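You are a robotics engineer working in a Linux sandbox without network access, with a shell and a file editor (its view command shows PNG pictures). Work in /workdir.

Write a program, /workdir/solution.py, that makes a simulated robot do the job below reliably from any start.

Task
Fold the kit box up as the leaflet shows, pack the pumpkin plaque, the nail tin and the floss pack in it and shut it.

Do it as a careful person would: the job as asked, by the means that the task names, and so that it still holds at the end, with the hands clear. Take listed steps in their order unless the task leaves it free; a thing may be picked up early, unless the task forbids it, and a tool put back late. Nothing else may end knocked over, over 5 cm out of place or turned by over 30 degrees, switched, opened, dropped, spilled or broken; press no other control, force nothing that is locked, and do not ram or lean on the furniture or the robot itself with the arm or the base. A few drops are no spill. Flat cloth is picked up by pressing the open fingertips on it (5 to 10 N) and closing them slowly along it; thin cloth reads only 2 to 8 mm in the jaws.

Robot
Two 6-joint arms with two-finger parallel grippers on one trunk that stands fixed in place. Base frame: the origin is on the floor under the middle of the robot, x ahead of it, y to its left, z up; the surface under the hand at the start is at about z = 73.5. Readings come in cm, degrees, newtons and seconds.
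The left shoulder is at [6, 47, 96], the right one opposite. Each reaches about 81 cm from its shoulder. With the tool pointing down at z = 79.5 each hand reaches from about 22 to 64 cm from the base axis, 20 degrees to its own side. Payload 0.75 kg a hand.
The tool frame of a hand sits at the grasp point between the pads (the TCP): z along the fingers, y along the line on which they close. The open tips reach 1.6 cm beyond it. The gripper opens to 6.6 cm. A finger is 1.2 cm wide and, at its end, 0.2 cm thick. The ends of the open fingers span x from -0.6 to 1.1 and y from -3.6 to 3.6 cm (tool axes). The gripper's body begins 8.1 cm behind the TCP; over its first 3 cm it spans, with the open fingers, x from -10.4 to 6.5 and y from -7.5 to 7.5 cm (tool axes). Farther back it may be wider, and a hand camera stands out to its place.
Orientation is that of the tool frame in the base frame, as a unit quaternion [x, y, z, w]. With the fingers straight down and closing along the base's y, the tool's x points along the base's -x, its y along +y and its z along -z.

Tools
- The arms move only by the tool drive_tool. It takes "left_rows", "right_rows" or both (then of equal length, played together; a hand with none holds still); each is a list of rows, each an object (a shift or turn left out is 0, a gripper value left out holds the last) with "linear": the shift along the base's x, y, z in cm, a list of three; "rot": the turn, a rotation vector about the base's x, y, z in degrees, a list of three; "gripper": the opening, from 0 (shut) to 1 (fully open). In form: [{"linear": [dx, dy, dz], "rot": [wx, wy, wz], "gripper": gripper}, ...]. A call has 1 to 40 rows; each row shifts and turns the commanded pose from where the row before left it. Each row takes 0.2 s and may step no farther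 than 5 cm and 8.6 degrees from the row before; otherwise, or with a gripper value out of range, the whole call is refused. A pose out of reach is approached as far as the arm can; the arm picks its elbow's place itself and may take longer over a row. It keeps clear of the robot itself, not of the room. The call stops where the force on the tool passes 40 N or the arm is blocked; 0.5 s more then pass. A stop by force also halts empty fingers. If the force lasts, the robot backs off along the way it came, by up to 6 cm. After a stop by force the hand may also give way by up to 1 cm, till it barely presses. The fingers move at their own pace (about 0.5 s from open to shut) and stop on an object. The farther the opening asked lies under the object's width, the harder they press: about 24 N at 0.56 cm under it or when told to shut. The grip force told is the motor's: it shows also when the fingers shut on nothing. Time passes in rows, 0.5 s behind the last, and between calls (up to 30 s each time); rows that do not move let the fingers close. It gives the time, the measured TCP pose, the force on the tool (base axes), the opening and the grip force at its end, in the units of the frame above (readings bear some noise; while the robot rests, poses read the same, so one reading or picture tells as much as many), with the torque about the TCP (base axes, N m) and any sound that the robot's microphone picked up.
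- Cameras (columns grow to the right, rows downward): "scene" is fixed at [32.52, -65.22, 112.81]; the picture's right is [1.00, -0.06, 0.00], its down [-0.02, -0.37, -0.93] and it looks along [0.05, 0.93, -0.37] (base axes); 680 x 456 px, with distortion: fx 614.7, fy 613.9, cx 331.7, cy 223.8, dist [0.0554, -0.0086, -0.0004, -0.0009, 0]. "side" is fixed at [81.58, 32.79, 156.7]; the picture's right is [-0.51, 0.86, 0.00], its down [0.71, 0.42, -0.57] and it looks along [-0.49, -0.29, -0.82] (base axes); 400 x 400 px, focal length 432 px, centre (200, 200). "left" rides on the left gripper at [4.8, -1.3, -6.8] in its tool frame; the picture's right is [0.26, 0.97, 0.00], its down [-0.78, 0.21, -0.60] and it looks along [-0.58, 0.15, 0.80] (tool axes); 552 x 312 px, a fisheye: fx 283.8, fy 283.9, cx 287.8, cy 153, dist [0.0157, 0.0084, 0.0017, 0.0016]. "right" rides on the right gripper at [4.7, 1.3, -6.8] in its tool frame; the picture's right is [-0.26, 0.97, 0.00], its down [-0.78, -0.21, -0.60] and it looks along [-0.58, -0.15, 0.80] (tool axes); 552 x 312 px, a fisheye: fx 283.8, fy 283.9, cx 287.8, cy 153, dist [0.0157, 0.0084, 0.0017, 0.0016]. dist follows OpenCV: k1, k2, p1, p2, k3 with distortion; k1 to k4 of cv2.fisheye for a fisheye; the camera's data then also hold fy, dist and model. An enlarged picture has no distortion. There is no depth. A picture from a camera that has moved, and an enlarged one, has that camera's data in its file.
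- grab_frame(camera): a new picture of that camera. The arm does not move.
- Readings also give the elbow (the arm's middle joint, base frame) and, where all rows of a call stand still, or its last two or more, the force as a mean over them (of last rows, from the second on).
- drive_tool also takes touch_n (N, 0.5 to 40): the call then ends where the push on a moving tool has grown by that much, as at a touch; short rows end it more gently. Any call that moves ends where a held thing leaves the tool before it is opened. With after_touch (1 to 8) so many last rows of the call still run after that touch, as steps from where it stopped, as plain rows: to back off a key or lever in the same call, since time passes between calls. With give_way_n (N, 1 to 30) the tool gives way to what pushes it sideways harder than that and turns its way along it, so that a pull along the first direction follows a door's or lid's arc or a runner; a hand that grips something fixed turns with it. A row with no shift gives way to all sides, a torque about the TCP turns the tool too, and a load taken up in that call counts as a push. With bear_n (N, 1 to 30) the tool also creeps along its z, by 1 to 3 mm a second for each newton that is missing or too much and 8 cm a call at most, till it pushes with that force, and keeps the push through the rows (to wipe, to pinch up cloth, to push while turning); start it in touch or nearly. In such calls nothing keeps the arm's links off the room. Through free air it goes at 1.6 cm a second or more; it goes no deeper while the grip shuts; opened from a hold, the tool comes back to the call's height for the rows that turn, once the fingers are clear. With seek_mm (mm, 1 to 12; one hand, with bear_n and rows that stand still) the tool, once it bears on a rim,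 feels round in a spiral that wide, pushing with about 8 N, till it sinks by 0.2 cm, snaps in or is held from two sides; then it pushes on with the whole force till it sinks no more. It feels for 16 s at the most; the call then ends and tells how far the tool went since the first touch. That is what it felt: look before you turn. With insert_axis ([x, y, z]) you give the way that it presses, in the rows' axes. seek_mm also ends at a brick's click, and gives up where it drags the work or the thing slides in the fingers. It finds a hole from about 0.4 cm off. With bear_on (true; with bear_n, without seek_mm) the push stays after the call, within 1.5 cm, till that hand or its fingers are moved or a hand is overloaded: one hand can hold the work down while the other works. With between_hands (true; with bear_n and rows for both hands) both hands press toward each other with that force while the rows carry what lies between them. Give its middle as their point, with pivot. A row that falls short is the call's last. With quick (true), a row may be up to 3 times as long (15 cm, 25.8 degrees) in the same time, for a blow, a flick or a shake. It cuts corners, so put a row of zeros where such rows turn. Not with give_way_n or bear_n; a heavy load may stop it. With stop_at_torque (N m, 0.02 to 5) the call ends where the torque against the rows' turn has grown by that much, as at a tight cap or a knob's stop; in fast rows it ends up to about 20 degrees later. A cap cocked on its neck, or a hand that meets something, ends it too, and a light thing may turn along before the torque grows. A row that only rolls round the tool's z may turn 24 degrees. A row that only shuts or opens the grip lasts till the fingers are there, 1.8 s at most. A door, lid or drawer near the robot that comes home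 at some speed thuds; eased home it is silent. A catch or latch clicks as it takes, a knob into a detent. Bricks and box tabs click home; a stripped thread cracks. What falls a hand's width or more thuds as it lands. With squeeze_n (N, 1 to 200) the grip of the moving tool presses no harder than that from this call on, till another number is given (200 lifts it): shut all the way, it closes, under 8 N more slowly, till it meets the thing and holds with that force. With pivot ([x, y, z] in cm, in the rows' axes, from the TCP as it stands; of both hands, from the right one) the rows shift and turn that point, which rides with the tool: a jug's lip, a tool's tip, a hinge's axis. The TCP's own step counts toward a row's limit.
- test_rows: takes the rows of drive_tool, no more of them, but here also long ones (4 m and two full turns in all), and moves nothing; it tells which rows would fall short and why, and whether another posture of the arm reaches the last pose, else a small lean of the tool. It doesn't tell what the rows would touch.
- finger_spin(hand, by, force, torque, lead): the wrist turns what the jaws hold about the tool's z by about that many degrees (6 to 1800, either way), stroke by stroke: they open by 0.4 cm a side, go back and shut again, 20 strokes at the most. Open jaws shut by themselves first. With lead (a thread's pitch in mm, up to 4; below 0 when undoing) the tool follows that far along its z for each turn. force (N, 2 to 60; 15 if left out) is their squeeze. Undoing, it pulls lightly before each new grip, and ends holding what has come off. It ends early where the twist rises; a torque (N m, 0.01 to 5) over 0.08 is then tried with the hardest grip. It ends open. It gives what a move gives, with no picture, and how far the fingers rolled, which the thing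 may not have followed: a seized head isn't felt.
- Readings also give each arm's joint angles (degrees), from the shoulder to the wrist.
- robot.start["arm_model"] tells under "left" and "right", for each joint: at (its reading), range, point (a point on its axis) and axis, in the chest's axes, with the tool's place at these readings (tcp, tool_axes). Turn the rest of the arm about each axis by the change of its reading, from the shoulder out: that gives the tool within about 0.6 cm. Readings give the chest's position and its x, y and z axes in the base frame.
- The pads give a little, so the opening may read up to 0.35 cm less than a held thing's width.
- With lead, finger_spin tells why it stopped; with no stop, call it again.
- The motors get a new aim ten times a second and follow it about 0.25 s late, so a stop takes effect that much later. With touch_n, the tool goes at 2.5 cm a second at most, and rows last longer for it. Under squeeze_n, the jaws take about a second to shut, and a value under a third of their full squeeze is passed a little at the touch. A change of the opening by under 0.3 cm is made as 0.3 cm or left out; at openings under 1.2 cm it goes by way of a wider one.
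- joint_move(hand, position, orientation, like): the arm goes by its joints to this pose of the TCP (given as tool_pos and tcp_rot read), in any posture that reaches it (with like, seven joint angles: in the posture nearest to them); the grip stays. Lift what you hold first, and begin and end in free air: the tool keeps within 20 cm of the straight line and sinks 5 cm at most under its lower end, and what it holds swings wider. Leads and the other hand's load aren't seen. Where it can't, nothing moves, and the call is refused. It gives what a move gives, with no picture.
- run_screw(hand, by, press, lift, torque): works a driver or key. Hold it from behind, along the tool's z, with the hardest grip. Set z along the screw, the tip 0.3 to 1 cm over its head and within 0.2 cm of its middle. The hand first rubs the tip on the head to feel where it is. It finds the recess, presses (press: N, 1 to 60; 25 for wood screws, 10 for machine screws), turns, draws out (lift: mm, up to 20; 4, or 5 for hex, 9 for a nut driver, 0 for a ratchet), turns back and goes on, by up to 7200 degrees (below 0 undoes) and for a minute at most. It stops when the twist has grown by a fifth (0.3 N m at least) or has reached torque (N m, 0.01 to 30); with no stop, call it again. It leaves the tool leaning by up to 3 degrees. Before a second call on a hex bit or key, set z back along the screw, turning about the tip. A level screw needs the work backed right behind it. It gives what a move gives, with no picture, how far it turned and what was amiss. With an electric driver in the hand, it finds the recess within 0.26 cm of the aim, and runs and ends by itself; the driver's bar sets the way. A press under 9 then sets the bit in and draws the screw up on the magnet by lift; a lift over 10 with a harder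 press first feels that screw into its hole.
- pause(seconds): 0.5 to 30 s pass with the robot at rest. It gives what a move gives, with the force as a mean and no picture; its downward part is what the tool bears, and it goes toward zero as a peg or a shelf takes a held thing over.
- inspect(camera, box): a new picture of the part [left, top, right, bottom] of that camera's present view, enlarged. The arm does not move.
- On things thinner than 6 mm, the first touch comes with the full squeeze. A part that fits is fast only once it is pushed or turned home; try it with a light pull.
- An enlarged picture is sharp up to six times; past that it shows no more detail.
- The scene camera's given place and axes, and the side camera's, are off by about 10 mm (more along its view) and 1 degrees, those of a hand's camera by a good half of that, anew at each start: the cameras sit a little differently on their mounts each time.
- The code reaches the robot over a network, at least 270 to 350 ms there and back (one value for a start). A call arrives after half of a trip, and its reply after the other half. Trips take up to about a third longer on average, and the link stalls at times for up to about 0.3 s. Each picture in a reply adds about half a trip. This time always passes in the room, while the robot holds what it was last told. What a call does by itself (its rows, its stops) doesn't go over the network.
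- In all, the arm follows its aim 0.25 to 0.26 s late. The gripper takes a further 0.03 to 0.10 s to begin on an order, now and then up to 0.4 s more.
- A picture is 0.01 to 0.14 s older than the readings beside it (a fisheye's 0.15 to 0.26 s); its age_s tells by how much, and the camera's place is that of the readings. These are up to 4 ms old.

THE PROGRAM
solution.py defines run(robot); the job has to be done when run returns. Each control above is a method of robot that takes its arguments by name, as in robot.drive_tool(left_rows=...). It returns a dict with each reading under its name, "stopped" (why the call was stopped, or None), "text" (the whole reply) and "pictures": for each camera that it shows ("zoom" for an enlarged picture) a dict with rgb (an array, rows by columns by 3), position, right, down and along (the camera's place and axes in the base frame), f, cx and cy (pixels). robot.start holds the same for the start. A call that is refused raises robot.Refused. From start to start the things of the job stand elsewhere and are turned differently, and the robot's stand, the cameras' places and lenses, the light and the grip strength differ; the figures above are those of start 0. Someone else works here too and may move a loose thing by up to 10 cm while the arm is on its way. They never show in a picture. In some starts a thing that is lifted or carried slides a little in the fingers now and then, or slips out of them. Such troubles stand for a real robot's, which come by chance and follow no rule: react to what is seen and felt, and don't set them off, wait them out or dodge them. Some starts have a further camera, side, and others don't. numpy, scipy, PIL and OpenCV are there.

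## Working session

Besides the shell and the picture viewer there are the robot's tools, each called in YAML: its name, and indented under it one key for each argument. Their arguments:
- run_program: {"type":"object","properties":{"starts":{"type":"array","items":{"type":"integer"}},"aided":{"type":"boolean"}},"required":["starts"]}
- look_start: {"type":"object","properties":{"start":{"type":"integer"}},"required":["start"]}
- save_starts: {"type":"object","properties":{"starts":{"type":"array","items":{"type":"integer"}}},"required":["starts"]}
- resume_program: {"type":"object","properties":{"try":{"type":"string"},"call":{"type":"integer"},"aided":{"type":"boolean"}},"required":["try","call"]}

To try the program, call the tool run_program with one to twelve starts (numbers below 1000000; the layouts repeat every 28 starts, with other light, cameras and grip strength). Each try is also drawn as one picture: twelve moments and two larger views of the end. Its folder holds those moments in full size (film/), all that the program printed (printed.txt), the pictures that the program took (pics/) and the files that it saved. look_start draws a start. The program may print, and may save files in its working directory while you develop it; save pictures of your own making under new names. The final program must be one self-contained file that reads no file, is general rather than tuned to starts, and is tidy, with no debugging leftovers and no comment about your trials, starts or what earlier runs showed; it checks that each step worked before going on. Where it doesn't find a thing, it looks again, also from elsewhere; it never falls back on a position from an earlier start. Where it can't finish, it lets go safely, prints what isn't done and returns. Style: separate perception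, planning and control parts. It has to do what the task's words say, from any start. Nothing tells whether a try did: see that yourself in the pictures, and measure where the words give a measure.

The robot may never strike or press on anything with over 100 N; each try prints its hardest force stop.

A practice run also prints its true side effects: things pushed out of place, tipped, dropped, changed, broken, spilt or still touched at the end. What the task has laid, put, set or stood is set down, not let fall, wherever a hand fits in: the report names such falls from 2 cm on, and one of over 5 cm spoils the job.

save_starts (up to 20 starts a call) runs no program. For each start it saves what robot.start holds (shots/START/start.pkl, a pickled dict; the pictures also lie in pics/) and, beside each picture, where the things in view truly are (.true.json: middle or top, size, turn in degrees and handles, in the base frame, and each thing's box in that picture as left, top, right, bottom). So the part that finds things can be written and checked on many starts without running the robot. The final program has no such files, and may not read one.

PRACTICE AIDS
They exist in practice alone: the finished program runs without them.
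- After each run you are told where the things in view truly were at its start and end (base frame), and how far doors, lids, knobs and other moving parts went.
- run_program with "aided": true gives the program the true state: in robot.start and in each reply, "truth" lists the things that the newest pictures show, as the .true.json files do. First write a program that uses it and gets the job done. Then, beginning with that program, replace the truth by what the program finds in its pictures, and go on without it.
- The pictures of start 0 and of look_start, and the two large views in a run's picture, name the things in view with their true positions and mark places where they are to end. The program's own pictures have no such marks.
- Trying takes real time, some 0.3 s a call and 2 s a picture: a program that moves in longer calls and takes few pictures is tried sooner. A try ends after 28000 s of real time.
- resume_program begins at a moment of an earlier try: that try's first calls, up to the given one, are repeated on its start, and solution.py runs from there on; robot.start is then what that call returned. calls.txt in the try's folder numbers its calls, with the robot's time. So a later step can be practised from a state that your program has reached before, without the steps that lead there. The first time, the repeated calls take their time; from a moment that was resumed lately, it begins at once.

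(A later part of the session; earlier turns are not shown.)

```bash
cd /workdir && cat src/b_robot.py src/c_view.py src/d_fit.py
```

```text
# ---------------------------------------------------------------- the arms
# A hand's pose is that of the frame between the fingers' ends, with the tool's axes.
SIGN = {'left': -1, 'right': 1}
UPPER_ARM, UPPER_BEND, FOREARM, WRIST_TO_TCP = 30.59, 11.23, 30.0, 20.0
BEAM_EDGE, BEAM_TOP, BEAM_BOTTOM, FOOT_RADIUS = 17.0, 82.5, 77.5, 11.0
ENDS = frame(origin=(0.36, 0, 1.41))
OPEN = 6.6


def shoulder(side):
    return np.array([6.0, -47.0 * SIGN[side], 96.0])


def links(side, q):
    """Axes of the six joints, a point on each, and the hand's pose."""
    s, top, q = SIGN[side], shoulder(side), np.moveaxis(q, -1, 0)
    swing = turn(Z, s * q[0])
    forearm = swing @ turn(Y, q[1] + q[2])
    rolled = forearm @ turn(Z, s * q[3])
    hand = rolled @ turn(Y, q[4]) @ turn(Z, s * q[5])
    elbow = top + (swing @ turn(Y, q[1] + UPPER_BEND))[..., 2] * UPPER_ARM
    wrist = elbow + forearm[..., 2] * FOREARM
    axes = [s * Z, swing[..., 1], swing[..., 1], s * forearm[..., 2], rolled[..., 1], s * hand[..., 2]]
    return axes, [top, top, elbow, wrist, wrist, wrist], frame(hand, wrist + hand[..., 2] * WRIST_TO_TCP) @ ENDS


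def joint_angles(side, hand):
    """The joints for a pose of the hand; beyond reach, those of the stretched arm."""
    s = SIGN[side]
    x, y, z = np.moveaxis(apply(hand @ inv(ENDS), -WRIST_TO_TCP * Z) - shoulder(side), -1, 0)
    span, swing, slant = np.sqrt(x * x + y * y + z * z), heading(y, x), heading(np.hypot(x, y), z)
    rise, drop = (np.degrees(np.arccos(np.clip((a * a + span * span - b * b) / (2 * a * span), -1, 1)))
                  for a, b in ((UPPER_ARM, FOREARM), (FOREARM, UPPER_ARM)))
    rest = turn(Y, -slant - drop) @ turn(Z, -swing) @ hand[..., :3, :3]
    roll, spin = heading(rest[..., 1, 2], rest[..., 0, 2]), heading(rest[..., 2, 1], -rest[..., 2, 0])
    bend = np.degrees(np.arccos(np.clip(rest[..., 2, 2], -1, 1)))
    return np.stack([s * swing, slant - rise - UPPER_BEND, rise + drop + UPPER_BEND, s * roll, bend, s * spin], -1)


def sag(q, shoulder_give, elbow_give):
    """How far the arm's weight bends its joints, from what they give with the arm stretched out."""
    forearm = sin(q[..., 1] + q[..., 2])
    whole = (UPPER_ARM * sin(q[..., 1] + UPPER_BEND) + FOREARM * forearm) / 50
    return np.stack([shoulder_give * whole, elbow_give * forearm], -1) @ np.eye(6)[1:3]


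def downward(yaw=0.0, lean=0.0, toward=0.0):
    """The hand's axes: fingers down and closing along y turned by yaw, then leant, the wrist toward that heading."""
    return turn(turn(Z, toward)[..., 1], lean) @ turn(Z, yaw) @ np.diag([-1.0, 1, -1])


def both_sides(balls):
    return np.array([(x, s * y, z, radius) for x, y, z, radius in balls for s in ((-1, 1) if y else (1,))])


def hand_balls(opening):
    """Balls (x, y, z, radius) that hold the hand's outermost parts."""
    y = opening / 2
    return both_sides([(0, y + 0.2, -0.4, 0.4), (0, y + 0.8, -2, 0.8), (-0.3, y + 1.4, -4.5, 1.4),
                       (-0.4, y + 2.1, -8, 2.2), (0, 5.8, -11.4, 2.0), (-8.8, 0, -12, 2.6), (4.6, 0.7, -9.4, 2.2),
                       (0, 0, -15, 4.2), (0, 0, -21.4, 4.5)])


GUARDED_BALLS = both_sides([(-0.2, 3.2, -2.7, 2.5), (-0.2, 3.3, -7.0, 3.8), (-0.3, 4.3, -10.3, 4.3),
                            (-9.4, 1.1, -12.1, 3.2), (-6.0, 0, -13.0, 3.0), (4.6, 1.1, -9.4, 2.4), (2.9, 0, -13.2, 3.4)])


def leeway(side, q, least_bend):
    """How far the arm is from its joints' ends, its singular poses and the room it keeps round the robot; about in cm."""
    centres = apply(links(side, q)[2][..., None, :, :], GUARDED_BALLS[:, :3])
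    ahead, above = centres[..., 0] - BEAM_EDGE, centres[..., 2] - BEAM_TOP
    beam = np.hypot(np.maximum(ahead, 0), np.maximum(above, 0)) + np.minimum(np.maximum(ahead, above), 0)
    foot = norm((centres - shoulder(side))[..., :2], axis=-1) - FOOT_RADIUS
    joints = np.minimum(q - (-170, -100, 26, -160, least_bend, -170), (170, 68, 172, 160, 122, 170) - q) / 4
    return np.minimum(joints.min(-1), (np.minimum(beam, foot) - GUARDED_BALLS[:, 3]).min(-1) - 0.6)


def finger_hull(sign, opening):
    depth = np.linspace(0, 8.5, 7)[:, None]
    edges = [((-0.5, 0, 0), (-0.36, 0.06, -1)), ((0.5, 0, 0), (0.25, 0.06, -1)),
             ((-0.5, 0.2, 0), (-0.36, 0.5, -1)), ((0.5, 0.2, 0), (0.25, 0.5, -1))]
    return (np.vstack([start + depth * way for start, way in edges]) + Y * opening / 2) * (1, sign, 1)


def finger_outline():
    """Points on the open fingers' outline near their ends, as the hand's camera sees it, and its direction there."""
    depth, across = np.linspace(0.3, 2.5, 8)[:, None], np.linspace(-0.3, 0.3, 4)[:, None]
    far, near = np.array([-0.35, 0.095, -1]), np.array([0.197, 0.45, -1])
    points = np.vstack([depth * far - 0.485 * X, across * X, depth * near + (0.485, 0.2, 0)]) + 3.26 * Y
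    ways = np.vstack([0 * depth - far, 0 * across + X, 0 * depth + near])
    return np.vstack([points, points * (1, -1, 1)]), np.vstack([ways, ways * (-1, 1, -1)])


# ================================================================ perception
MAT_GREY = 90.0


class View:
    """A hand camera's picture. told is the camera's pose as the robot tells it, camera the best guess of it."""

    def __init__(self, picture, opening=OPEN):
        self.rgb, self.opening = np.asarray(picture['rgb'], np.float32), opening
        self.told = frame(np.column_stack([picture[k] for k in ('right', 'down', 'along')]), picture['position'])
        self.camera = self.told
        self.focal = np.array([picture['f'], picture.get('fy', picture['f'])])
        self.centre = np.array([picture['cx'], picture['cy']])
        self.terms = np.r_[np.array(picture['dist'], float)[3::-1], 1]
        self.size = np.array(self.rgb.shape[1::-1])
        self.fingers = self.hidden = np.zeros(self.rgb.shape[:2], bool)

    def pixels(self, points):
        """Where the fisheye shows these points (camera coordinates)."""
        x, y, z = np.moveaxis(points, -1, 0)
        r = np.hypot(x, y) + 1e-9
        t = np.minimum(np.arctan2(r, z), 1.5)
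        return points[..., :2] * (t * np.polyval(self.terms, t * t) / r)[..., None] * self.focal + self.centre

    def sees(self, pixels, margin=3):
        inside = np.all((pixels >= margin) & (pixels <= self.size - 1 - margin), -1)
        u, v = np.moveaxis(np.clip(pixels, 0, self.size - 1).round().astype(int), -1, 0)
        return inside & ~self.hidden[v, u]

    def sample(self, pixels):
        if pixels.size == 0:
            return np.zeros(pixels.shape[:-1] + (3,), np.float32)
        return cv2.remap(self.rgb, pixels.astype(np.float32), None, cv2.INTER_LINEAR, borderMode=cv2.BORDER_REPLICATE)

    def points_at(self, height):
        """For each pixel, the point of this height that it looks at; far off where it looks upward."""
        plane = (grid(*map(np.arange, self.size)).transpose(1, 0, 2) - self.centre) / self.focal
        t = np.linspace(0, 1.5, 100)
        t = np.interp(norm(plane, axis=-1, keepdims=True), t * np.polyval(self.terms, t * t), t)
        rays = np.dstack([unit(plane) * np.sin(t), np.cos(t)]) @ self.camera[:3, :3].T
        return self.camera[:3, 3] + rays * (self.camera[2, 3] - height) / np.maximum(-rays[..., 2:], 0.01)

    def hide_fingers(self, lens, opening, margin):
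        mask = np.zeros(self.rgb.shape[:2], np.uint8)
        for sign in (-1, 1):
            hull = cv2.convexHull(self.pixels(apply(inv(lens), finger_hull(sign, opening))).round().astype(np.int32))
            cv2.fillPoly(mask, [hull], 1)
            cv2.polylines(mask, [hull], True, 1, 2 * margin)
        self.fingers = self.hidden = mask > 0

    def hide_beam(self):
        behind = np.minimum(self.points_at(BEAM_TOP)[..., 0], self.points_at(BEAM_BOTTOM)[..., 0]) < BEAM_EDGE + 0.5
        self.hidden = self.fingers | behind

    def balance(self):
        """Take the light's colour and strength out, so that the dark mat shows as MAT_GREY."""
        shown = self.rgb[~self.hidden]
        grey = shown[(shown.max(1) < 140) & (np.ptp(shown, axis=1) < 0.28 * shown.max(1))]
        if len(grey) > 2000:
            self.rgb = self.rgb * (MAT_GREY / np.median(grey, 0))


class Chart:
    """A square grid on a level plane, round the origin of a frame. A picture shows on it as if all lay flat."""

    def __init__(self, pose, half, cell):
        self.pose, self.half, self.cell = pose, half, cell
        self.ticks = np.arange(-half, half + cell / 2, cell)

    def colours(self, view):
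        points = grid(self.ticks, self.ticks, [0])[:, :, 0]
        pixels = view.pixels(apply(inv(view.camera) @ self.pose, points))
        return view.sample(pixels), view.sees(pixels)

    def cells(self, view, points):
        """The grid coordinates at which the view shows these points (in the chart's frame)."""
        eye = apply(inv(self.pose), view.camera[:3, 3])
        scale = eye[2] / np.maximum(eye[2] - points[..., 2:], 0.1 * eye[2])
        return (eye[:2] + (points[..., :2] - eye[:2]) * scale + self.half) / self.cell

    def shadow(self, view, polygons):
        """The cells in which the view shows these polygons."""
        mask = np.zeros((len(self.ticks),) * 2, np.uint8)
        for polygon in polygons:
            cv2.fillPoly(mask, [(16 * self.cells(view, polygon)[:, ::-1]).round().astype(np.int32)], 1, shift=4)
        return mask.astype(np.float32)


def best_match(views, pose, polygons, votes_for, half, cell, reach, yaws, pull=0.0, ring=0.0):
    """The pose near the given one at which the polygons cover most votes in the views; also those votes, in cm^2.

    Votes in a ring round the polygons count against a pose, and pull draws the match toward the given pose.
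    """
    wide, narrow = Chart(pose, half + reach, cell), Chart(pose, half, cell)
    votes = [np.float32(seen * votes_for(rgb)) for rgb, seen in map(wide.colours, views)]
    shifts = grid(*[np.arange(-reach, reach + cell / 2, cell)] * 2, [0])[:, :, 0]
    disc = cv2.getStructuringElement(cv2.MORPH_ELLIPSE, (2 * round(ring / cell) + 1,) * 2)
    best = (-np.inf, pose)
    for yaw in yaws:
        shadows = [narrow.shadow(view, [polygon @ turn(Z, yaw).T for polygon in polygons]) for view in views]
        score = sum(cv2.matchTemplate(vote, 2 * shadow - cv2.dilate(shadow, disc), cv2.TM_CCORR)
                    for vote, shadow in zip(votes, shadows))
        score = score * cell ** 2 - pull * (norm(shifts, axis=-1) + abs(yaw) / 5)
        at = np.unravel_index(score.argmax(), score.shape)
        best = max(best, (score[at], pose @ frame(turn(Z, yaw), shifts[at])), key=lambda match: match[0])
    return best[1], best[0]


def warmth(rgb):
    """About 0 for grey, white and green, 0.1 to 0.25 for the card, more for orange."""
    return (rgb[..., 0] - rgb[..., 2]) / (rgb.sum(-1) + 40)


def is_card(rgb):
    return (warmth(rgb) > 0.06) & (rgb[..., 0] > 1.02 * rgb[..., 1]) & (rgb[..., 0] < 1.7 * rgb[..., 1])


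def card_votes(rgb):
    return 2.0 * is_card(rgb) - 1


# ---------------------------------------------------------------- the box in pictures
def first_hits(eye, points, frames):
    """For each panel, where the ray from the eye through each point meets it (1 at the point)."""
    hits = np.full((len(PANELS), len(points)), np.inf)
    for row, (name, panel) in zip(hits, PANELS.items()):
        axes, origin = frames[name][:3, :3], frames[name][:3, 3]
        start, way = (eye - origin) @ axes, (points - eye) @ axes
        t = (np.sign(start[2]) * HALF_CARD - start[2]) / (way[:, 2] + 1e-9)
        xy = start[:2] + t[:, None] * way[:, :2]
        near = np.flatnonzero((t > 0) & np.all((xy > panel.corners.min(0)) & (xy < panel.corners.max(0)), 1))
        met = near[panel.holds(xy[near])] if len(near) else near
        row[met] = t[met]
    return hits


class Rims:
    """The card's edges that a view should show (of the panels numbered in only), as points in its picture."""

    def __init__(self, view, box, angles, only=range(len(PANELS))):
        self.view, self.frames, self.to_camera = view, panel_frames(angles), inv(view.camera) @ box
        eye = inv(self.to_camera)[:3, 3]
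        index = np.flatnonzero(np.isin(BORDER_OWNER, only))
        poses, cut = border_frames(self.frames)[index], BORDER_CUT[index]
        middle, face = apply(poses, BORDER_POINT[index]), poses[:, :3, 2]
        normal = apply(poses, BORDER_NORMAL[index]) - poses[:, :3, 3]
        facing, onto = (np.sum(direction * unit(eye - middle), 1) for direction in (face, normal))
        face = face * np.sign(facing)[:, None]
        points = middle + HALF_CARD * face
        outward = np.where((onto > 0.5)[:, None], -face, normal)
        pixels, along, out = (view.pixels(apply(self.to_camera, points + 0.02 * direction))
                              for direction in (0, np.cross(face, normal), outward))
        across = unit((along - pixels) @ [[0, 1], [-1, 0]])
        across *= np.sign(np.sum((out - pixels) * across, 1))[:, None]
        grazing = np.abs(facing) < 0.12
        shown = np.flatnonzero(view.sees(pixels) & (~grazing | cut & (onto > 0.5)))
        hits, beside = np.split(first_hits(eye, np.vstack([points[shown], (points + 0.2 * outward)[shown]]), self.frames), 2, 1)
        hits[BORDER_OWNER[index[shown]], np.arange(len(shown))] = np.inf
        backed = beside.min(0, initial=np.inf) < np.inf
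        keep = (hits.min(0, initial=np.inf) > 0.99) & (cut[shown] | ~backed)
        shown, backed = shown[keep], backed[keep]
        self.owner, self.points = BORDER_OWNER[index[shown]], points[shown]
        self.pixels, self.across = pixels[shown], across[shown]
        self.backed, self.either_way = backed, grazing[shown] | backed & (onto[shown] < 0.2)

    def measure(self, reach):
        """How far (pixels) from each point the picture has a fitting edge, and its contrast."""
        blur, steps = max(0.8, reach / 12), np.arange(-reach - 4, reach + 4.1, 0.5)
        pixels = self.pixels[:, None] + self.across[:, None] * steps[:, None]
        rgb = ndimage.gaussian_filter1d(self.view.sample(pixels), 2 * blur, axis=1)
        slope, inner, outer = -np.gradient(rgb, axis=1)[:, 8:-8] * 5 * blur, rgb[:, 4:-12], rgb[:, 12:-4]
        inward = np.maximum(slope[..., 0], slope[..., 0] - slope[..., 2]) / (inner[..., 0] + 30) * (warmth(inner) > 0.035)
        outward = -slope[..., 0] / (outer[..., 0] + 30) * (warmth(outer) > 0.035) * self.either_way[:, None]
        contrast = np.maximum(inward, outward) * self.view.sees(pixels[:, 8:-8])
        steps, rows = steps[8:-8], np.arange(len(pixels))
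        peak = (contrast >= np.roll(contrast, 1, 1)) & (contrast >= np.roll(contrast, -1, 1))
        merit = peak * np.sqrt(np.maximum(contrast, 0)) * (1 - 0.6 * (steps / (reach + 1)) ** 2)
        best = merit[:, 1:-1].argmax(1) + 1
        a, b, c = (contrast[rows, best + i] for i in (-1, 0, 1))
        return steps[best] + 0.5 * np.clip(0.5 * (a - c) / (a - 2 * b + c - 1e-9), -1, 1), b * peak[rows, best]

    def support(self):
        offset, contrast = self.measure(3)
        return np.sum(np.minimum(contrast / 0.15, 1) * np.exp(-(offset / 2.5) ** 2) - 0.35)

    def jacobian(self, hinges):
        """How far each point moves across its edge with the box's twist and with the hinges' angles."""
        local = apply(self.to_camera, self.points)
        pull = np.stack([np.sum((self.view.pixels(local + 1e-3 * way) - self.pixels) * self.across, 1) * 1e3
                         for way in self.to_camera[:3, :3].T], 1)
        columns = [pull, np.radians(np.cross(self.points, pull))]
        for name in hinges:
            axis, point = self.frames[name][:3, :3] @ PANELS[name].axis, apply(self.frames[name], PANELS[name].hinge)
            columns.append(np.radians(np.cross(self.points - point, pull) @ axis) * np.isin(self.owner, moved_by(name)))
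        return np.column_stack(columns)


Fit = namedtuple('Fit', 'box angles covariance share count')


def fit_rims(views, box, angles, box_slack, slack, reach, only=range(len(PANELS))):
    """Move the box and its hinges till the rims lie on the pictures' edges.

    box_slack and slack are the standard deviations of the box's twist and of the hinges that may move.
    """
    prior = 1 / np.r_[box_slack, list(slack.values())] ** 2
    x = np.zeros(len(prior))

    def state():
        return box @ twist(x[:6]), {**angles, **{name: angles[name] + d for name, d in zip(slack, x[6:])}}

    for reach in [r for r in (40, 30, 20, 14, 9, 6, 4, 3, 2.5) if r <= reach]:
        rims = [Rims(view, *state(), only) for view in views]
        offset, contrast = np.hstack([part.measure(reach) for part in rims])
        jacobian, scale, step = np.vstack([part.jacobian(slack) for part in rims]), max(0.7, reach / 5), 0 * x
        for _ in range(6):
            miss = offset - jacobian @ step
            weight = np.clip(contrast / 0.15, 0, 1) * (contrast > 0.04) / (1 + (miss / scale) ** 2) / (2 * scale) ** 2
            information = jacobian.T @ (jacobian * weight[:, None]) + np.diag(prior)
            step = np.linalg.solve(information, jacobian.T @ (weight * offset) - prior * x)
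        x = x + step
    found = (np.abs(miss) < 1.5) & (contrast > 0.04)
    return Fit(*state(), inv(information), found.sum() / max(len(found), 1), int(found.sum()))


class Likeness:
    """How well the views show the box at a pose, for any angles: by the card's area and by its edges."""

    def __init__(self, views, box):
        self.views, self.box, self.chart = views, box, Chart(box, 40, 0.25)
        self.votes = [seen * card_votes(rgb) for rgb, seen in map(self.chart.colours, views)]

    def __call__(self, angles, only=range(len(PANELS))):
        outlines = panel_outlines(angles)
        return sum(np.sum(votes * self.chart.shadow(view, outlines)) * self.chart.cell ** 2
                   + Rims(view, self.box, angles, only).support() for view, votes in zip(self.views, self.votes))

    def best_angle(self, angles, hinge, low, high):
        """The angle of a hinge that fits best, and by how much it beats the clearly different ones."""
        trials = np.arange(low, high + 0.1, 2.0)
        merits = np.array([self({**angles, hinge: trial}, moved_by(hinge)) for trial in trials])
        best = merits.argmax()
        return trials[best], merits[best] - merits[np.abs(trials - trials[best]) > 11].max(initial=-np.inf)


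def find_blank(views):
    """The flat blank's rough pose, anywhere in front of the robot."""
    return best_match(views, lying((38, 14, 0), BOX_LEVEL), panel_outlines(FLAT), card_votes, 36, 1.0, 24,
                      range(-180, 180, 5), ring=2)[0]


def locate_box(views, guess, angles, reach, sweep):
    """The box's pose to half a centimetre or so, within reach and sweep of the guess."""
    outlines = panel_outlines(angles)
    if reach > 4:
        guess, _ = best_match(views, guess, outlines, card_votes, 40, 1.0, reach, np.arange(-sweep, sweep + 1, 3), 0.3)
        reach, sweep = 3, 6
    return best_match(views, guess, outlines, card_votes, 40, 0.5, reach, np.arange(-sweep, sweep + 1, 1.5), 0.5)


def track_box(views, guess, angles, ranges, reach=4, sweep=15):
    """Fit the box to the views; the hinges in ranges may stand anywhere in theirs. Gives the fit and its least lead."""
    box, _ = locate_box(views, guess, angles, reach, sweep)
    known = [n for n in range(len(PANELS)) if n not in moved_by(*ranges)]
    slack = {name: 3 for name in HINGES if angles[name] or angles.get(PANELS[name].parent) and name in EARS}
    box = fit_rims(views, box, angles, [0.7, 0.7, 0.01, 0.01, 0.01, 2], slack, 9, known).box
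    angles, leads = dict(angles), {}
    for _ in range(1 + (len(ranges) > 1)):
        likeness = Likeness(views, box)
        for hinge, (low, high) in ranges.items():
            angles[hinge], leads[hinge] = likeness.best_angle(angles, hinge, low, high)
        fit = fit_rims(views, box, angles, [0.4, 0.4, 0.05, 0.1, 0.1, 1.5], {**slack, **dict.fromkeys(ranges, 4)}, 6)
        box, angles = lying(place_of(fit.box), BOX_LEVEL), fit.angles
    return fit._replace(box=box), min(leads.values(), default=np.inf)
```

```bash
cd /workdir && cat src/d_room.py src/e_calib.py src/f_strokes.py src/g_plan.py src/h_ctrl.py src/j_look.py
```

```text
# ---------------------------------------------------------------- what else stands on the table
TALLEST = 27.0


def is_dark_mat(rgb):
    return (rgb.mean(-1) < 1.35 * MAT_GREY) & (np.ptp(rgb, axis=-1) < 0.2 * rgb.mean(-1))


def is_mat(rgb):
    return is_dark_mat(rgb) | (rgb.mean(-1) > 1.4 * MAT_GREY) & (rgb[..., 1] > 1.06 * rgb[..., ::2].max(-1))


class Room:
    """Heights of the obstacles over the table, and distances from them. What has not been seen counts as tall."""
    CELL, CORNER, SHAPE = 0.5, np.array([0, -50, TABLE]), (160, 240, 64)

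    def __init__(self, heights=TALLEST):
        self.heights = np.broadcast_to(heights, self.SHAPE[:2])
        x, _, z = np.ix_(*self.ticks())
        solid = np.where(x > BEAM_EDGE + 1.5, z - TABLE < self.heights[..., None],
                         (x <= BEAM_EDGE) & (z >= BEAM_BOTTOM) & (z <= BEAM_TOP))
        self.field = self.CELL * (ndimage.distance_transform_edt(~solid) - ndimage.distance_transform_edt(solid))

    @classmethod
    def ticks(cls):
        return [start + cls.CELL * np.arange(count) for start, count in zip(cls.CORNER, cls.SHAPE)]

    @classmethod
    def heights_from(cls, view, known):
        """How high things may be, as the view shows the mat behind them; known are polygons that count as mat."""
        bare = cv2.morphologyEx(np.uint8(is_mat(cv2.blur(view.rgb, (3, 3)))), cv2.MORPH_OPEN, np.ones((7, 7)))
        for polygon in known:
            corners = view.pixels(apply(inv(view.camera), np.linspace(polygon, np.roll(polygon, -1, 0), 6, axis=1)))
            corners = [corners.reshape(-1, 2).round().astype(np.int32)]
            cv2.polylines(cv2.fillPoly(bare, corners, 1), corners, True, 1, 9)
        bare = cv2.morphologyEx(bare, cv2.MORPH_CLOSE, np.ones((7, 7)))
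        labels, _ = ndimage.label(bare & ~view.hidden)
        bare = (labels > 0) & (np.bincount(labels.ravel()) > 3000)[labels]
        levels = np.array([0, 1, 2, 3, 4, 5, 6, 8, 10, 13, 16, 20])
        pixels = view.pixels(apply(inv(view.camera), grid(*cls.ticks()[:2], TABLE + levels)))
        u, v = np.moveaxis(np.clip(pixels, 0, view.size - 1).round().astype(int), -1, 0)
        return np.where(view.sees(pixels) & bare[v, u], levels, TALLEST).min(-1)

    def distance(self, points):
        cells = np.clip((points - self.CORNER) / self.CELL, 0, np.array(self.SHAPE) - 1).round().astype(int)
        return self.field[tuple(np.moveaxis(cells, -1, 0))]


# ---------------------------------------------------------------- the errors of an arm and its camera
Sighting = namedtuple('Sighting', 'q box weight')


class Calibration:
    """Errors of the joints' readings (6), the camera's mount (6), the arm's height (1) and its sag (2).

    The anchor ties the arm's frame to that of the other arm.
    """
    SPREAD = np.array([0.01, 1, 1, 2.5, 2, 2] + [0.7] * 3 + [0.6] * 3 + [0.2, 0.4, 0.4])

    def __init__(self, side, told_lens, errors=np.zeros(15), anchor=np.eye(4)):
        self.side, self.told_lens, self.errors, self.anchor = side, told_lens, errors, anchor
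        self.lens, self.stand = told_lens @ twist(errors[6:12]), anchor @ frame(origin=errors[12] * Z)

    def anchored(self, shift):
        return Calibration(self.side, self.told_lens, self.errors, shift @ self.anchor)

    def offsets(self, q):
        return self.errors[:6] + sag(q, *self.errors[13:])

    def hand(self, q):
        """The hand's true pose at these readings."""
        return self.stand @ links(self.side, q + self.offsets(q))[2]

    def readings(self, hand):
        q = joint_angles(self.side, inv(self.stand) @ hand)
        return q - self.offsets(q)

    def joints_of(self, view):
        return joint_angles(self.side, view.told @ inv(self.told_lens))

    def place_camera(self, view, margin=5):
        """Give the view its camera's true pose, and hide the robot in it."""
        view.camera = self.hand(self.joints_of(view)) @ self.lens
        view.hide_fingers(self.lens, view.opening, margin)
        view.hide_beam()
        return view

    def sighting(self, view, fit):
        """The blank's pose in the camera's frame, with a matrix that weighs the errors of the camera's pose."""
        box = inv(view.camera) @ fit.box
        carry = np.stack([untwist(box @ twist(1e-4 * e) @ inv(box)) for e in np.eye(6)], 1) * 1e4
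        covariance = carry @ fit.covariance[:6, :6] @ carry.T + np.diag([0.06] * 3 + [0.12] * 3) ** 2
        return Sighting(self.joints_of(view), box, np.linalg.cholesky(inv(covariance)).T)

    def finger_pixels(self, view):
        points, ways = finger_outline()
        pixels, ahead = (view.pixels(apply(inv(self.lens), p)) for p in (points, points + 0.01 * ways))
        return pixels, unit(ahead - pixels) @ [[0, -1], [1, 0]]

    def finger_edges(self, view, reach):
        """Where the picture goes from dark finger to bright ground near each point of the outline."""
        pixels, across = self.finger_pixels(view)
        steps = np.arange(-reach, reach + 0.1, 0.25)
        brightness = view.sample(pixels[:, None] + across[:, None] * steps[:, None]).mean(-1)
        return pixels + across * steps[ndimage.gaussian_filter1d(brightness, 3, order=1).argmax(1)][:, None]

    def refined(self, sightings, box, fingers=None):
        """The calibration and the blank's pose that explain the sightings, and each sighting's misfit.

        fingers is a view of the open fingers against a bright ground.
        """
        def unpack(x):
            return Calibration(self.side, self.told_lens, x[:15], self.anchor), box @ lying(x[15:], 0)

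        def misses(x, edges):
            trial, pose = unpack(x)
            cameras = trial.hand(np.array([s.q for s in sightings])) @ trial.lens
            parts = [s.weight @ untwist(inv(camera) @ pose @ inv(s.box)) for s, camera in zip(sightings, cameras)]
            if edges is not None:
                pixels, across = trial.finger_pixels(fingers)
                parts.append(np.sum((pixels - edges) * across, 1) / 0.7)
            return np.concatenate(parts + [x / np.r_[self.SPREAD, 5, 5, 10]])

        x = np.r_[self.errors, 0, 0, 0]
        for reach in (None, None, None) if fingers is None else (None, 14, 14, 10, 6, 4, 3):
            edges = reach and unpack(x)[0].finger_edges(fingers, reach)
            miss, step = misses(x, edges), 0 * x
            jacobian = np.stack([misses(x + 1e-4 * e, edges) - miss for e in np.eye(18)], 1) * 1e4
            for scale in (np.inf, 8, 4, 3, 2):
                weight = 1 / (1 + ((miss + jacobian @ step) / scale) ** 2)
                weight[-18:] = 1
                step = -np.linalg.solve(jacobian.T @ (jacobian * weight[:, None]), jacobian.T @ (weight * miss))
            x = x + step
        return *unpack(x), norm(misses(x, None)[:-18].reshape(-1, 6), axis=1)


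# ================================================================ planning
# A way point: the hand's pose, the opening asked, and the force that the hand's point 'at' shall exert.
Step = namedtuple('Step', 'pose opening push at', defaults=(None, np.zeros(3), np.zeros(3)))


# ---------------------------------------------------------------- routes, viewpoints and places for the box
class Planner:
    """Plans for the arms as they stand, among the room's obstacles and the items on the table."""

    def __init__(self, arms):
        self.arms, self.room, self.items = arms, Room(), {}

    def distance(self, points, besides=None):
        return self.room.distance(points)

    def margin(self, side, poses, opening=OPEN, least_bend=20, besides=None):
        """The least room that an arm has to spare on the way through these poses (the last axis of poses)."""
        q, balls = self.arms[side].calibration.readings(poses), hand_balls(opening)
        clearance = self.distance(apply(poses[..., None, :, :], balls[:, :3]), besides) - balls[:, 3]
        wraps = np.any(np.abs(np.diff(q, axis=-2)) > 180, (-1, -2))
        return np.minimum(leeway(side, q, least_bend), clearance.min(-1)).min(-1) - 20 * wraps

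    def route(self, side, goal, floor):
        """Poses by which the hand rises over the floor's height, swings over by its joints and comes down."""
        calibration, balls, routes = self.arms[side].calibration, hand_balls(OPEN), []

        def joints_over(poses, height):
            lowest = (apply(poses[:, None], balls[:, :3])[..., 2] - balls[:, 3]).min(1)
            q = calibration.readings(shifted(poses, np.maximum(height - lowest, 0)[:, None] * Z))
            short = np.maximum(25 - q[:, 2:3], 0)
            return q + short * (0, -0.5, 1, 0, -0.5, 0)

        for height in np.linspace(floor, max(floor, TABLE + TALLEST + 2), 4):
            ends = joints_over(np.array([self.arms[side].aim(), goal]), height)
            way = calibration.hand(joints_over(calibration.hand(np.linspace(*ends, 11)), height))
            routes.append((min(self.margin(side, way[1:-1], least_bend=0), 0.5), -height, [*way, goal]))
        return max(routes, key=lambda route: route[:2])[2]

    def viewpoint(self, side, target, axes, distance):
        """The hand's poses with these axes from which its camera sees the target so far away, clear of the fingers."""
        ahead = apply(self.arms[side].calibration.lens, distance * unit(np.array([0, -0.15, 1])))
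        return frame(axes, target - axes @ ahead)

    def nearest_clear(self, side, pose):
        """This pose, drawn toward the free air in front of the shoulder as far as is needed."""
        free = np.array([31, -30 * SIGN[side], TABLE + TALLEST + 3])
        poses = shifted(pose, np.linspace(0, 1, 30)[:, None] * (free - pose[:3, 3]))
        return poses[np.minimum(self.margin(side, poses[:, None], least_bend=10), 1).argmax()]


# ================================================================ control
class Trouble(Exception):
    """A step did not go as planned."""


class Link:
    """The robot, with its newest readings and the number of clicks heard."""

    def __init__(self, robot):
        self.robot, self.readings, self.clicks = robot, robot.start, 0

    def call(self, tool, **arguments):
        try:
            self.readings = getattr(self.robot, tool)(**arguments)
        except self.robot.Refused as refusal:
            raise Trouble(f'{tool} was refused: {refusal}') from None
        self.clicks += self.readings['text'].count('click')
        return self.readings

    def drive(self, ways, carrying=False, **options):
        """Drive each arm through its way, a row for each step; gives the number of rows that were done."""
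        reply = self.call('drive_tool', **{arm.side + '_rows': list(map(arm.row, way)) for arm, way in ways.items()},
                          **options)
        stop = reply['stopped'] or next((reply[key] for key in reply if 'out of reach' in key), None)
        if not stop:
            return max(map(len, ways.values()))
        for arm in ways:
            arm.restart(arm.told_pose())
        let_go = re.search(r'row (\d+).*held thing', str(stop))
        if let_go and not carrying:
            return max(int(let_go[1]) - 1, 1)
        raise Trouble(f'a move fell short: {stop}')


class Arm:
    """Drives one hand to true poses, making up for calibration, sag, friction and the joints' softness.

    Steps are given in the frame 'base'.
    """
    STIFFNESS = np.array([0.75, 5, 4, 1, 2, 0.5])
    FRICTION = np.array([0.02, 0.75, 0.38, 0.1, 0.2, 0.1])

    def __init__(self, link, side):
        self.link, self.side, self.base, self.squeeze = link, side, np.eye(4), 200
        self.view = View(link.robot.start['pictures'][side])
        self.calibration = Calibration(side, inv(self.told_pose()) @ self.view.told)
        self.restart(self.told_pose())

    def reading(self, name):
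        return np.array(self.link.readings[f'{self.side}_{name}'], float)

    def told_pose(self):
        return frame(Rotation.from_quat(self.reading('tcp_rot')).as_matrix(), self.reading('tool_pos')) @ ENDS

    def pose(self):
        return self.calibration.hand(joint_angles(self.side, self.told_pose()))

    def aim(self):
        return self.calibration.hand(self.q)

    def opening(self):
        return float(self.reading('grip_width'))

    def force(self):
        """The force that the world exerts on the hand."""
        return self.reading('mean force' if f'{self.side}_mean force' in self.link.readings else 'ft_force')

    def torque_about(self, point):
        """The world's torque on the hand (N m, in the axes of base) about a point given in the hand's frame."""
        lever = self.told_pose()[:3, :3] @ (-ENDS[:3, 3] - point) / 100
        return (self.reading('ft_torque') + np.cross(lever, self.reading('ft_force'))) @ self.base[:3, :3]

    def look(self, margin=5):
        picture = self.link.robot.grab_frame(camera=self.side)['pictures'][self.side]
        self.view = self.calibration.place_camera(View(picture, self.opening()), margin)
        self.view.balance()
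        return self.view

    def restart(self, sent):
        """Go on from where the hand is, with this as the pose that the motors were last given."""
        self.sent, self.q = sent, joint_angles(self.side, self.told_pose())
        self.drag, self.strain, self.push, self.excess = np.zeros(6), np.zeros(6), np.zeros(3), 0.0

    def command(self, q):
        friction = self.FRICTION * self.drag * np.interp(norm(self.push), (0, 10), (1, 0.45))
        return links(self.side, q - sag(q, 1.22, 0.42) - (0, 0, 0, 0, 0.08, 0) + friction + self.strain)[2]

    def resync(self):
        """In free air: give the motors an absolute pose, so that their aim is known exactly."""
        self.restart(self.sent)
        tcp = self.command(self.q) @ inv(ENDS)
        self.link.call('joint_move', hand=self.side, position=tcp[:3, 3].tolist(),
                       orientation=Rotation.from_matrix(tcp[:3, :3]).as_quat().tolist(),
                       like=self.reading('joint angles').tolist())
        self.sent = tcp @ ENDS

    def trim(self):
        """In free air: take what is left of the tracking error into the next rows."""
        self.sent, self.excess = self.command(joint_angles(self.side, self.told_pose())), 0.0

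    def row(self, step):
        q, push = self.calibration.readings(self.base @ step.pose), self.base[:3, :3] @ step.push
        axes, points, hand = links(self.side, q)
        strain = np.sum(axes * np.cross(apply(hand, step.at) - points, push), 1) / 100 / self.STIFFNESS
        self.drag = np.clip(self.drag + (q - self.q + 0.3 * (strain - self.strain)) / 0.06, -1, 1)
        self.q, self.strain, self.push = q, strain, push
        before, after = self.sent @ inv(ENDS), self.command(q) @ inv(ENDS)
        shift, swing = (after - before)[:3, 3], rotvec(after[:3, :3] @ before[:3, :3].T)
        share = 1 / max(norm(shift) / 4.9, norm(swing) / 8.5, 1)
        self.sent = frame(turn(swing, share) @ before[:3, :3], before[:3, 3] + share * shift) @ ENDS
        row = {'linear': (share * shift).tolist(), 'rot': (share * swing).tolist()}
        return row if step.opening is None else {**row, 'gripper': float(np.clip(step.opening / OPEN, 0, 1))}

    def move(self, *steps, speed=2.5, spin=6.0, rest=0, squeeze=None, carrying=False):
        """Go straight through the steps (speed in cm and spin in degrees a row), then rest for so many rows."""
        way, start, push = [], inv(self.base) @ self.aim(), self.push @ self.base[:3, :3]
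        for step in steps:
            swing = rotvec(step.pose[:3, :3] @ start[:3, :3].T)
            first, last = apply(start, step.at), apply(step.pose, step.at)
            joints = np.ptp(self.calibration.readings(self.base @ np.array([start, step.pose])), axis=0).max()
            count = int(np.ceil(max(norm(last - first) / speed, norm(swing) / spin, min(joints, 90) / (1.5 * spin),
                                    norm(step.push - push) / 8, 0.5) - 0.01))
            for part in np.arange(1, count + 1) / count:
                axes = turn(swing, part) @ start[:3, :3]
                pose = frame(axes, first + part * (last - first) - axes @ step.at)
                way.append(step._replace(pose=pose, push=push + part * (step.push - push)))
            start, push = step.pose, step.push
        way += way[-1:] * rest
        options = {} if squeeze in (None, self.squeeze) else {'squeeze_n': squeeze}
        self.squeeze = squeeze or self.squeeze
        while way:
            way = way[self.link.drive({self: way[:40]}, carrying, **options):]

    def bear(self, *steps, **options):
        """Move while pressing down; what the force then reads beyond the push is eased in later steps."""
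        self.move(*[step._replace(push=step.push + self.excess * Z) for step in steps], **options)
        self.excess = np.clip(self.excess + 0.6 * (self.force() + steps[-1].push)[2], -7, 7)

    def follow(self, route, opening, **options):
        """Go along a route in free air; the fingers take the opening once the hand has risen."""
        self.base = np.eye(4)
        self.move(Step(route[0]), *[Step(pose, opening) for pose in route[1:]], speed=3.2, spin=7, rest=1, **options)


# ================================================================ the job
class Lookout:
    """Moves the hands' cameras about, and keeps what is known of the box, the items and the room."""
    STATIONS = {'left': [(30, 12, 0, 22), (30, 34, 0, 22), (42, 24, 0, 0), (42, 4, 0, -8)],
                'right': [(28, -12, 0, 20), (42, -10, 0, 0)]}
    ATTITUDES = {'left': [(0, 20, 0), (60, 20, 80), (0, 35, 90), (0, 15, -90), (-90, 30, 0), (-90, 30, 180),
                          (-170, 20, 170)],
                 'right': [(0, 25, -90), (50, 5, -120), (90, 25, -120), (140, 15, 180), (90, 10, 0), (-30, 35, -120)]}

    def __init__(self, arms, planner):
        self.arms, self.planner = arms, planner
        self.box, self.angles = lying((35, 15, 0), BOX_LEVEL), dict(FLAT)

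    def travel(self, side, pose, opening=OPEN, **options):
        top = np.vstack(panel_outlines(self.angles))[:, 2].max()
        self.arms[side].follow(self.planner.route(side, pose, TABLE + max(top, 5) + 2.5), opening, **options)

    def park(self, side):
        self.travel(side, frame(downward(), (27, -42 * SIGN[side], TABLE + TALLEST + 2)))

    def survey(self, side):
        """Pictures of the table from above all that stands on it."""
        views = []
        for x, y, yaw, lean in self.STATIONS[side]:
            self.travel(side, self.planner.nearest_clear(side, frame(downward(yaw, lean), (x, y, TABLE + TALLEST + 2))))
            views.append(self.arms[side].look(30))
        return views

    def calibrate(self, side, target):
        """Find the errors of an arm and its camera from pictures of the flat blank; gives these, and its pose."""
        arm, box, sightings, views = self.arms[side], self.box, [], []
        for attitude in self.ATTITUDES[side]:
            pose = self.planner.viewpoint(side, apply(box, target), downward(*attitude), 25 if views else 31)
            self.travel(side, self.planner.nearest_clear(side, pose))
            views.append(arm.look(30))
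            guess, _ = locate_box(views[-1:], box, FLAT, 4, 9)
            fit = fit_rims(views[-1:], guess, FLAT, [1.5] * 3 + [4] * 3, {}, 30 if len(sightings) < 3 else 20)
            if fit.share > 0.7 and fit.count > 70:
                sightings.append(arm.calibration.sighting(views[-1], fit))
                arm.calibration, box, _ = arm.calibration.refined(sightings, box)
        if len(sightings) < 4:
            raise Trouble(f'the {side} camera saw too little of the blank')
        fingers = copy.copy(views[0])
        fingers.rgb = np.percentile([view.rgb for view in views], 85, axis=0).astype(np.float32)
        arm.calibration, box, _ = arm.calibration.refined(sightings, box, fingers)
        return views, box

    def map_room(self, views, witnesses):
        """Map the obstacles; space counts as free where so many views show it to be."""
        known = [apply(self.box, outline) for outline in panel_outlines(self.angles)]
        heights = [Room.heights_from(view, known) for side in views for view in views[side]]
        self.planner.room = Room(np.sort(heights, 0)[witnesses - 1])

    def set_up(self):
        self.park('right')
        views = {'left': self.survey('left')}
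        self.box, _ = locate_box(views['left'], find_blank(views['left']), FLAT, 2, 6)
        self.map_room(views, 1)
        more, self.box = self.calibrate('left', (0, 2, 0))
        views['left'] = [self.arms['left'].calibration.place_camera(view, 8) for view in views['left'] + more]
        self.park('left')
        views['right'] = self.survey('right')
        self.map_room(views, 1)
        more, seen = self.calibrate('right', (0, -8, 0))
        right = self.arms['right']
        right.calibration = right.calibration.anchored(self.box @ inv(seen))
        views['right'] = [right.calibration.place_camera(view, 8) for view in views['right'] + more]
        self.map_room(views, 2)
        self.park('right')
        return views
```

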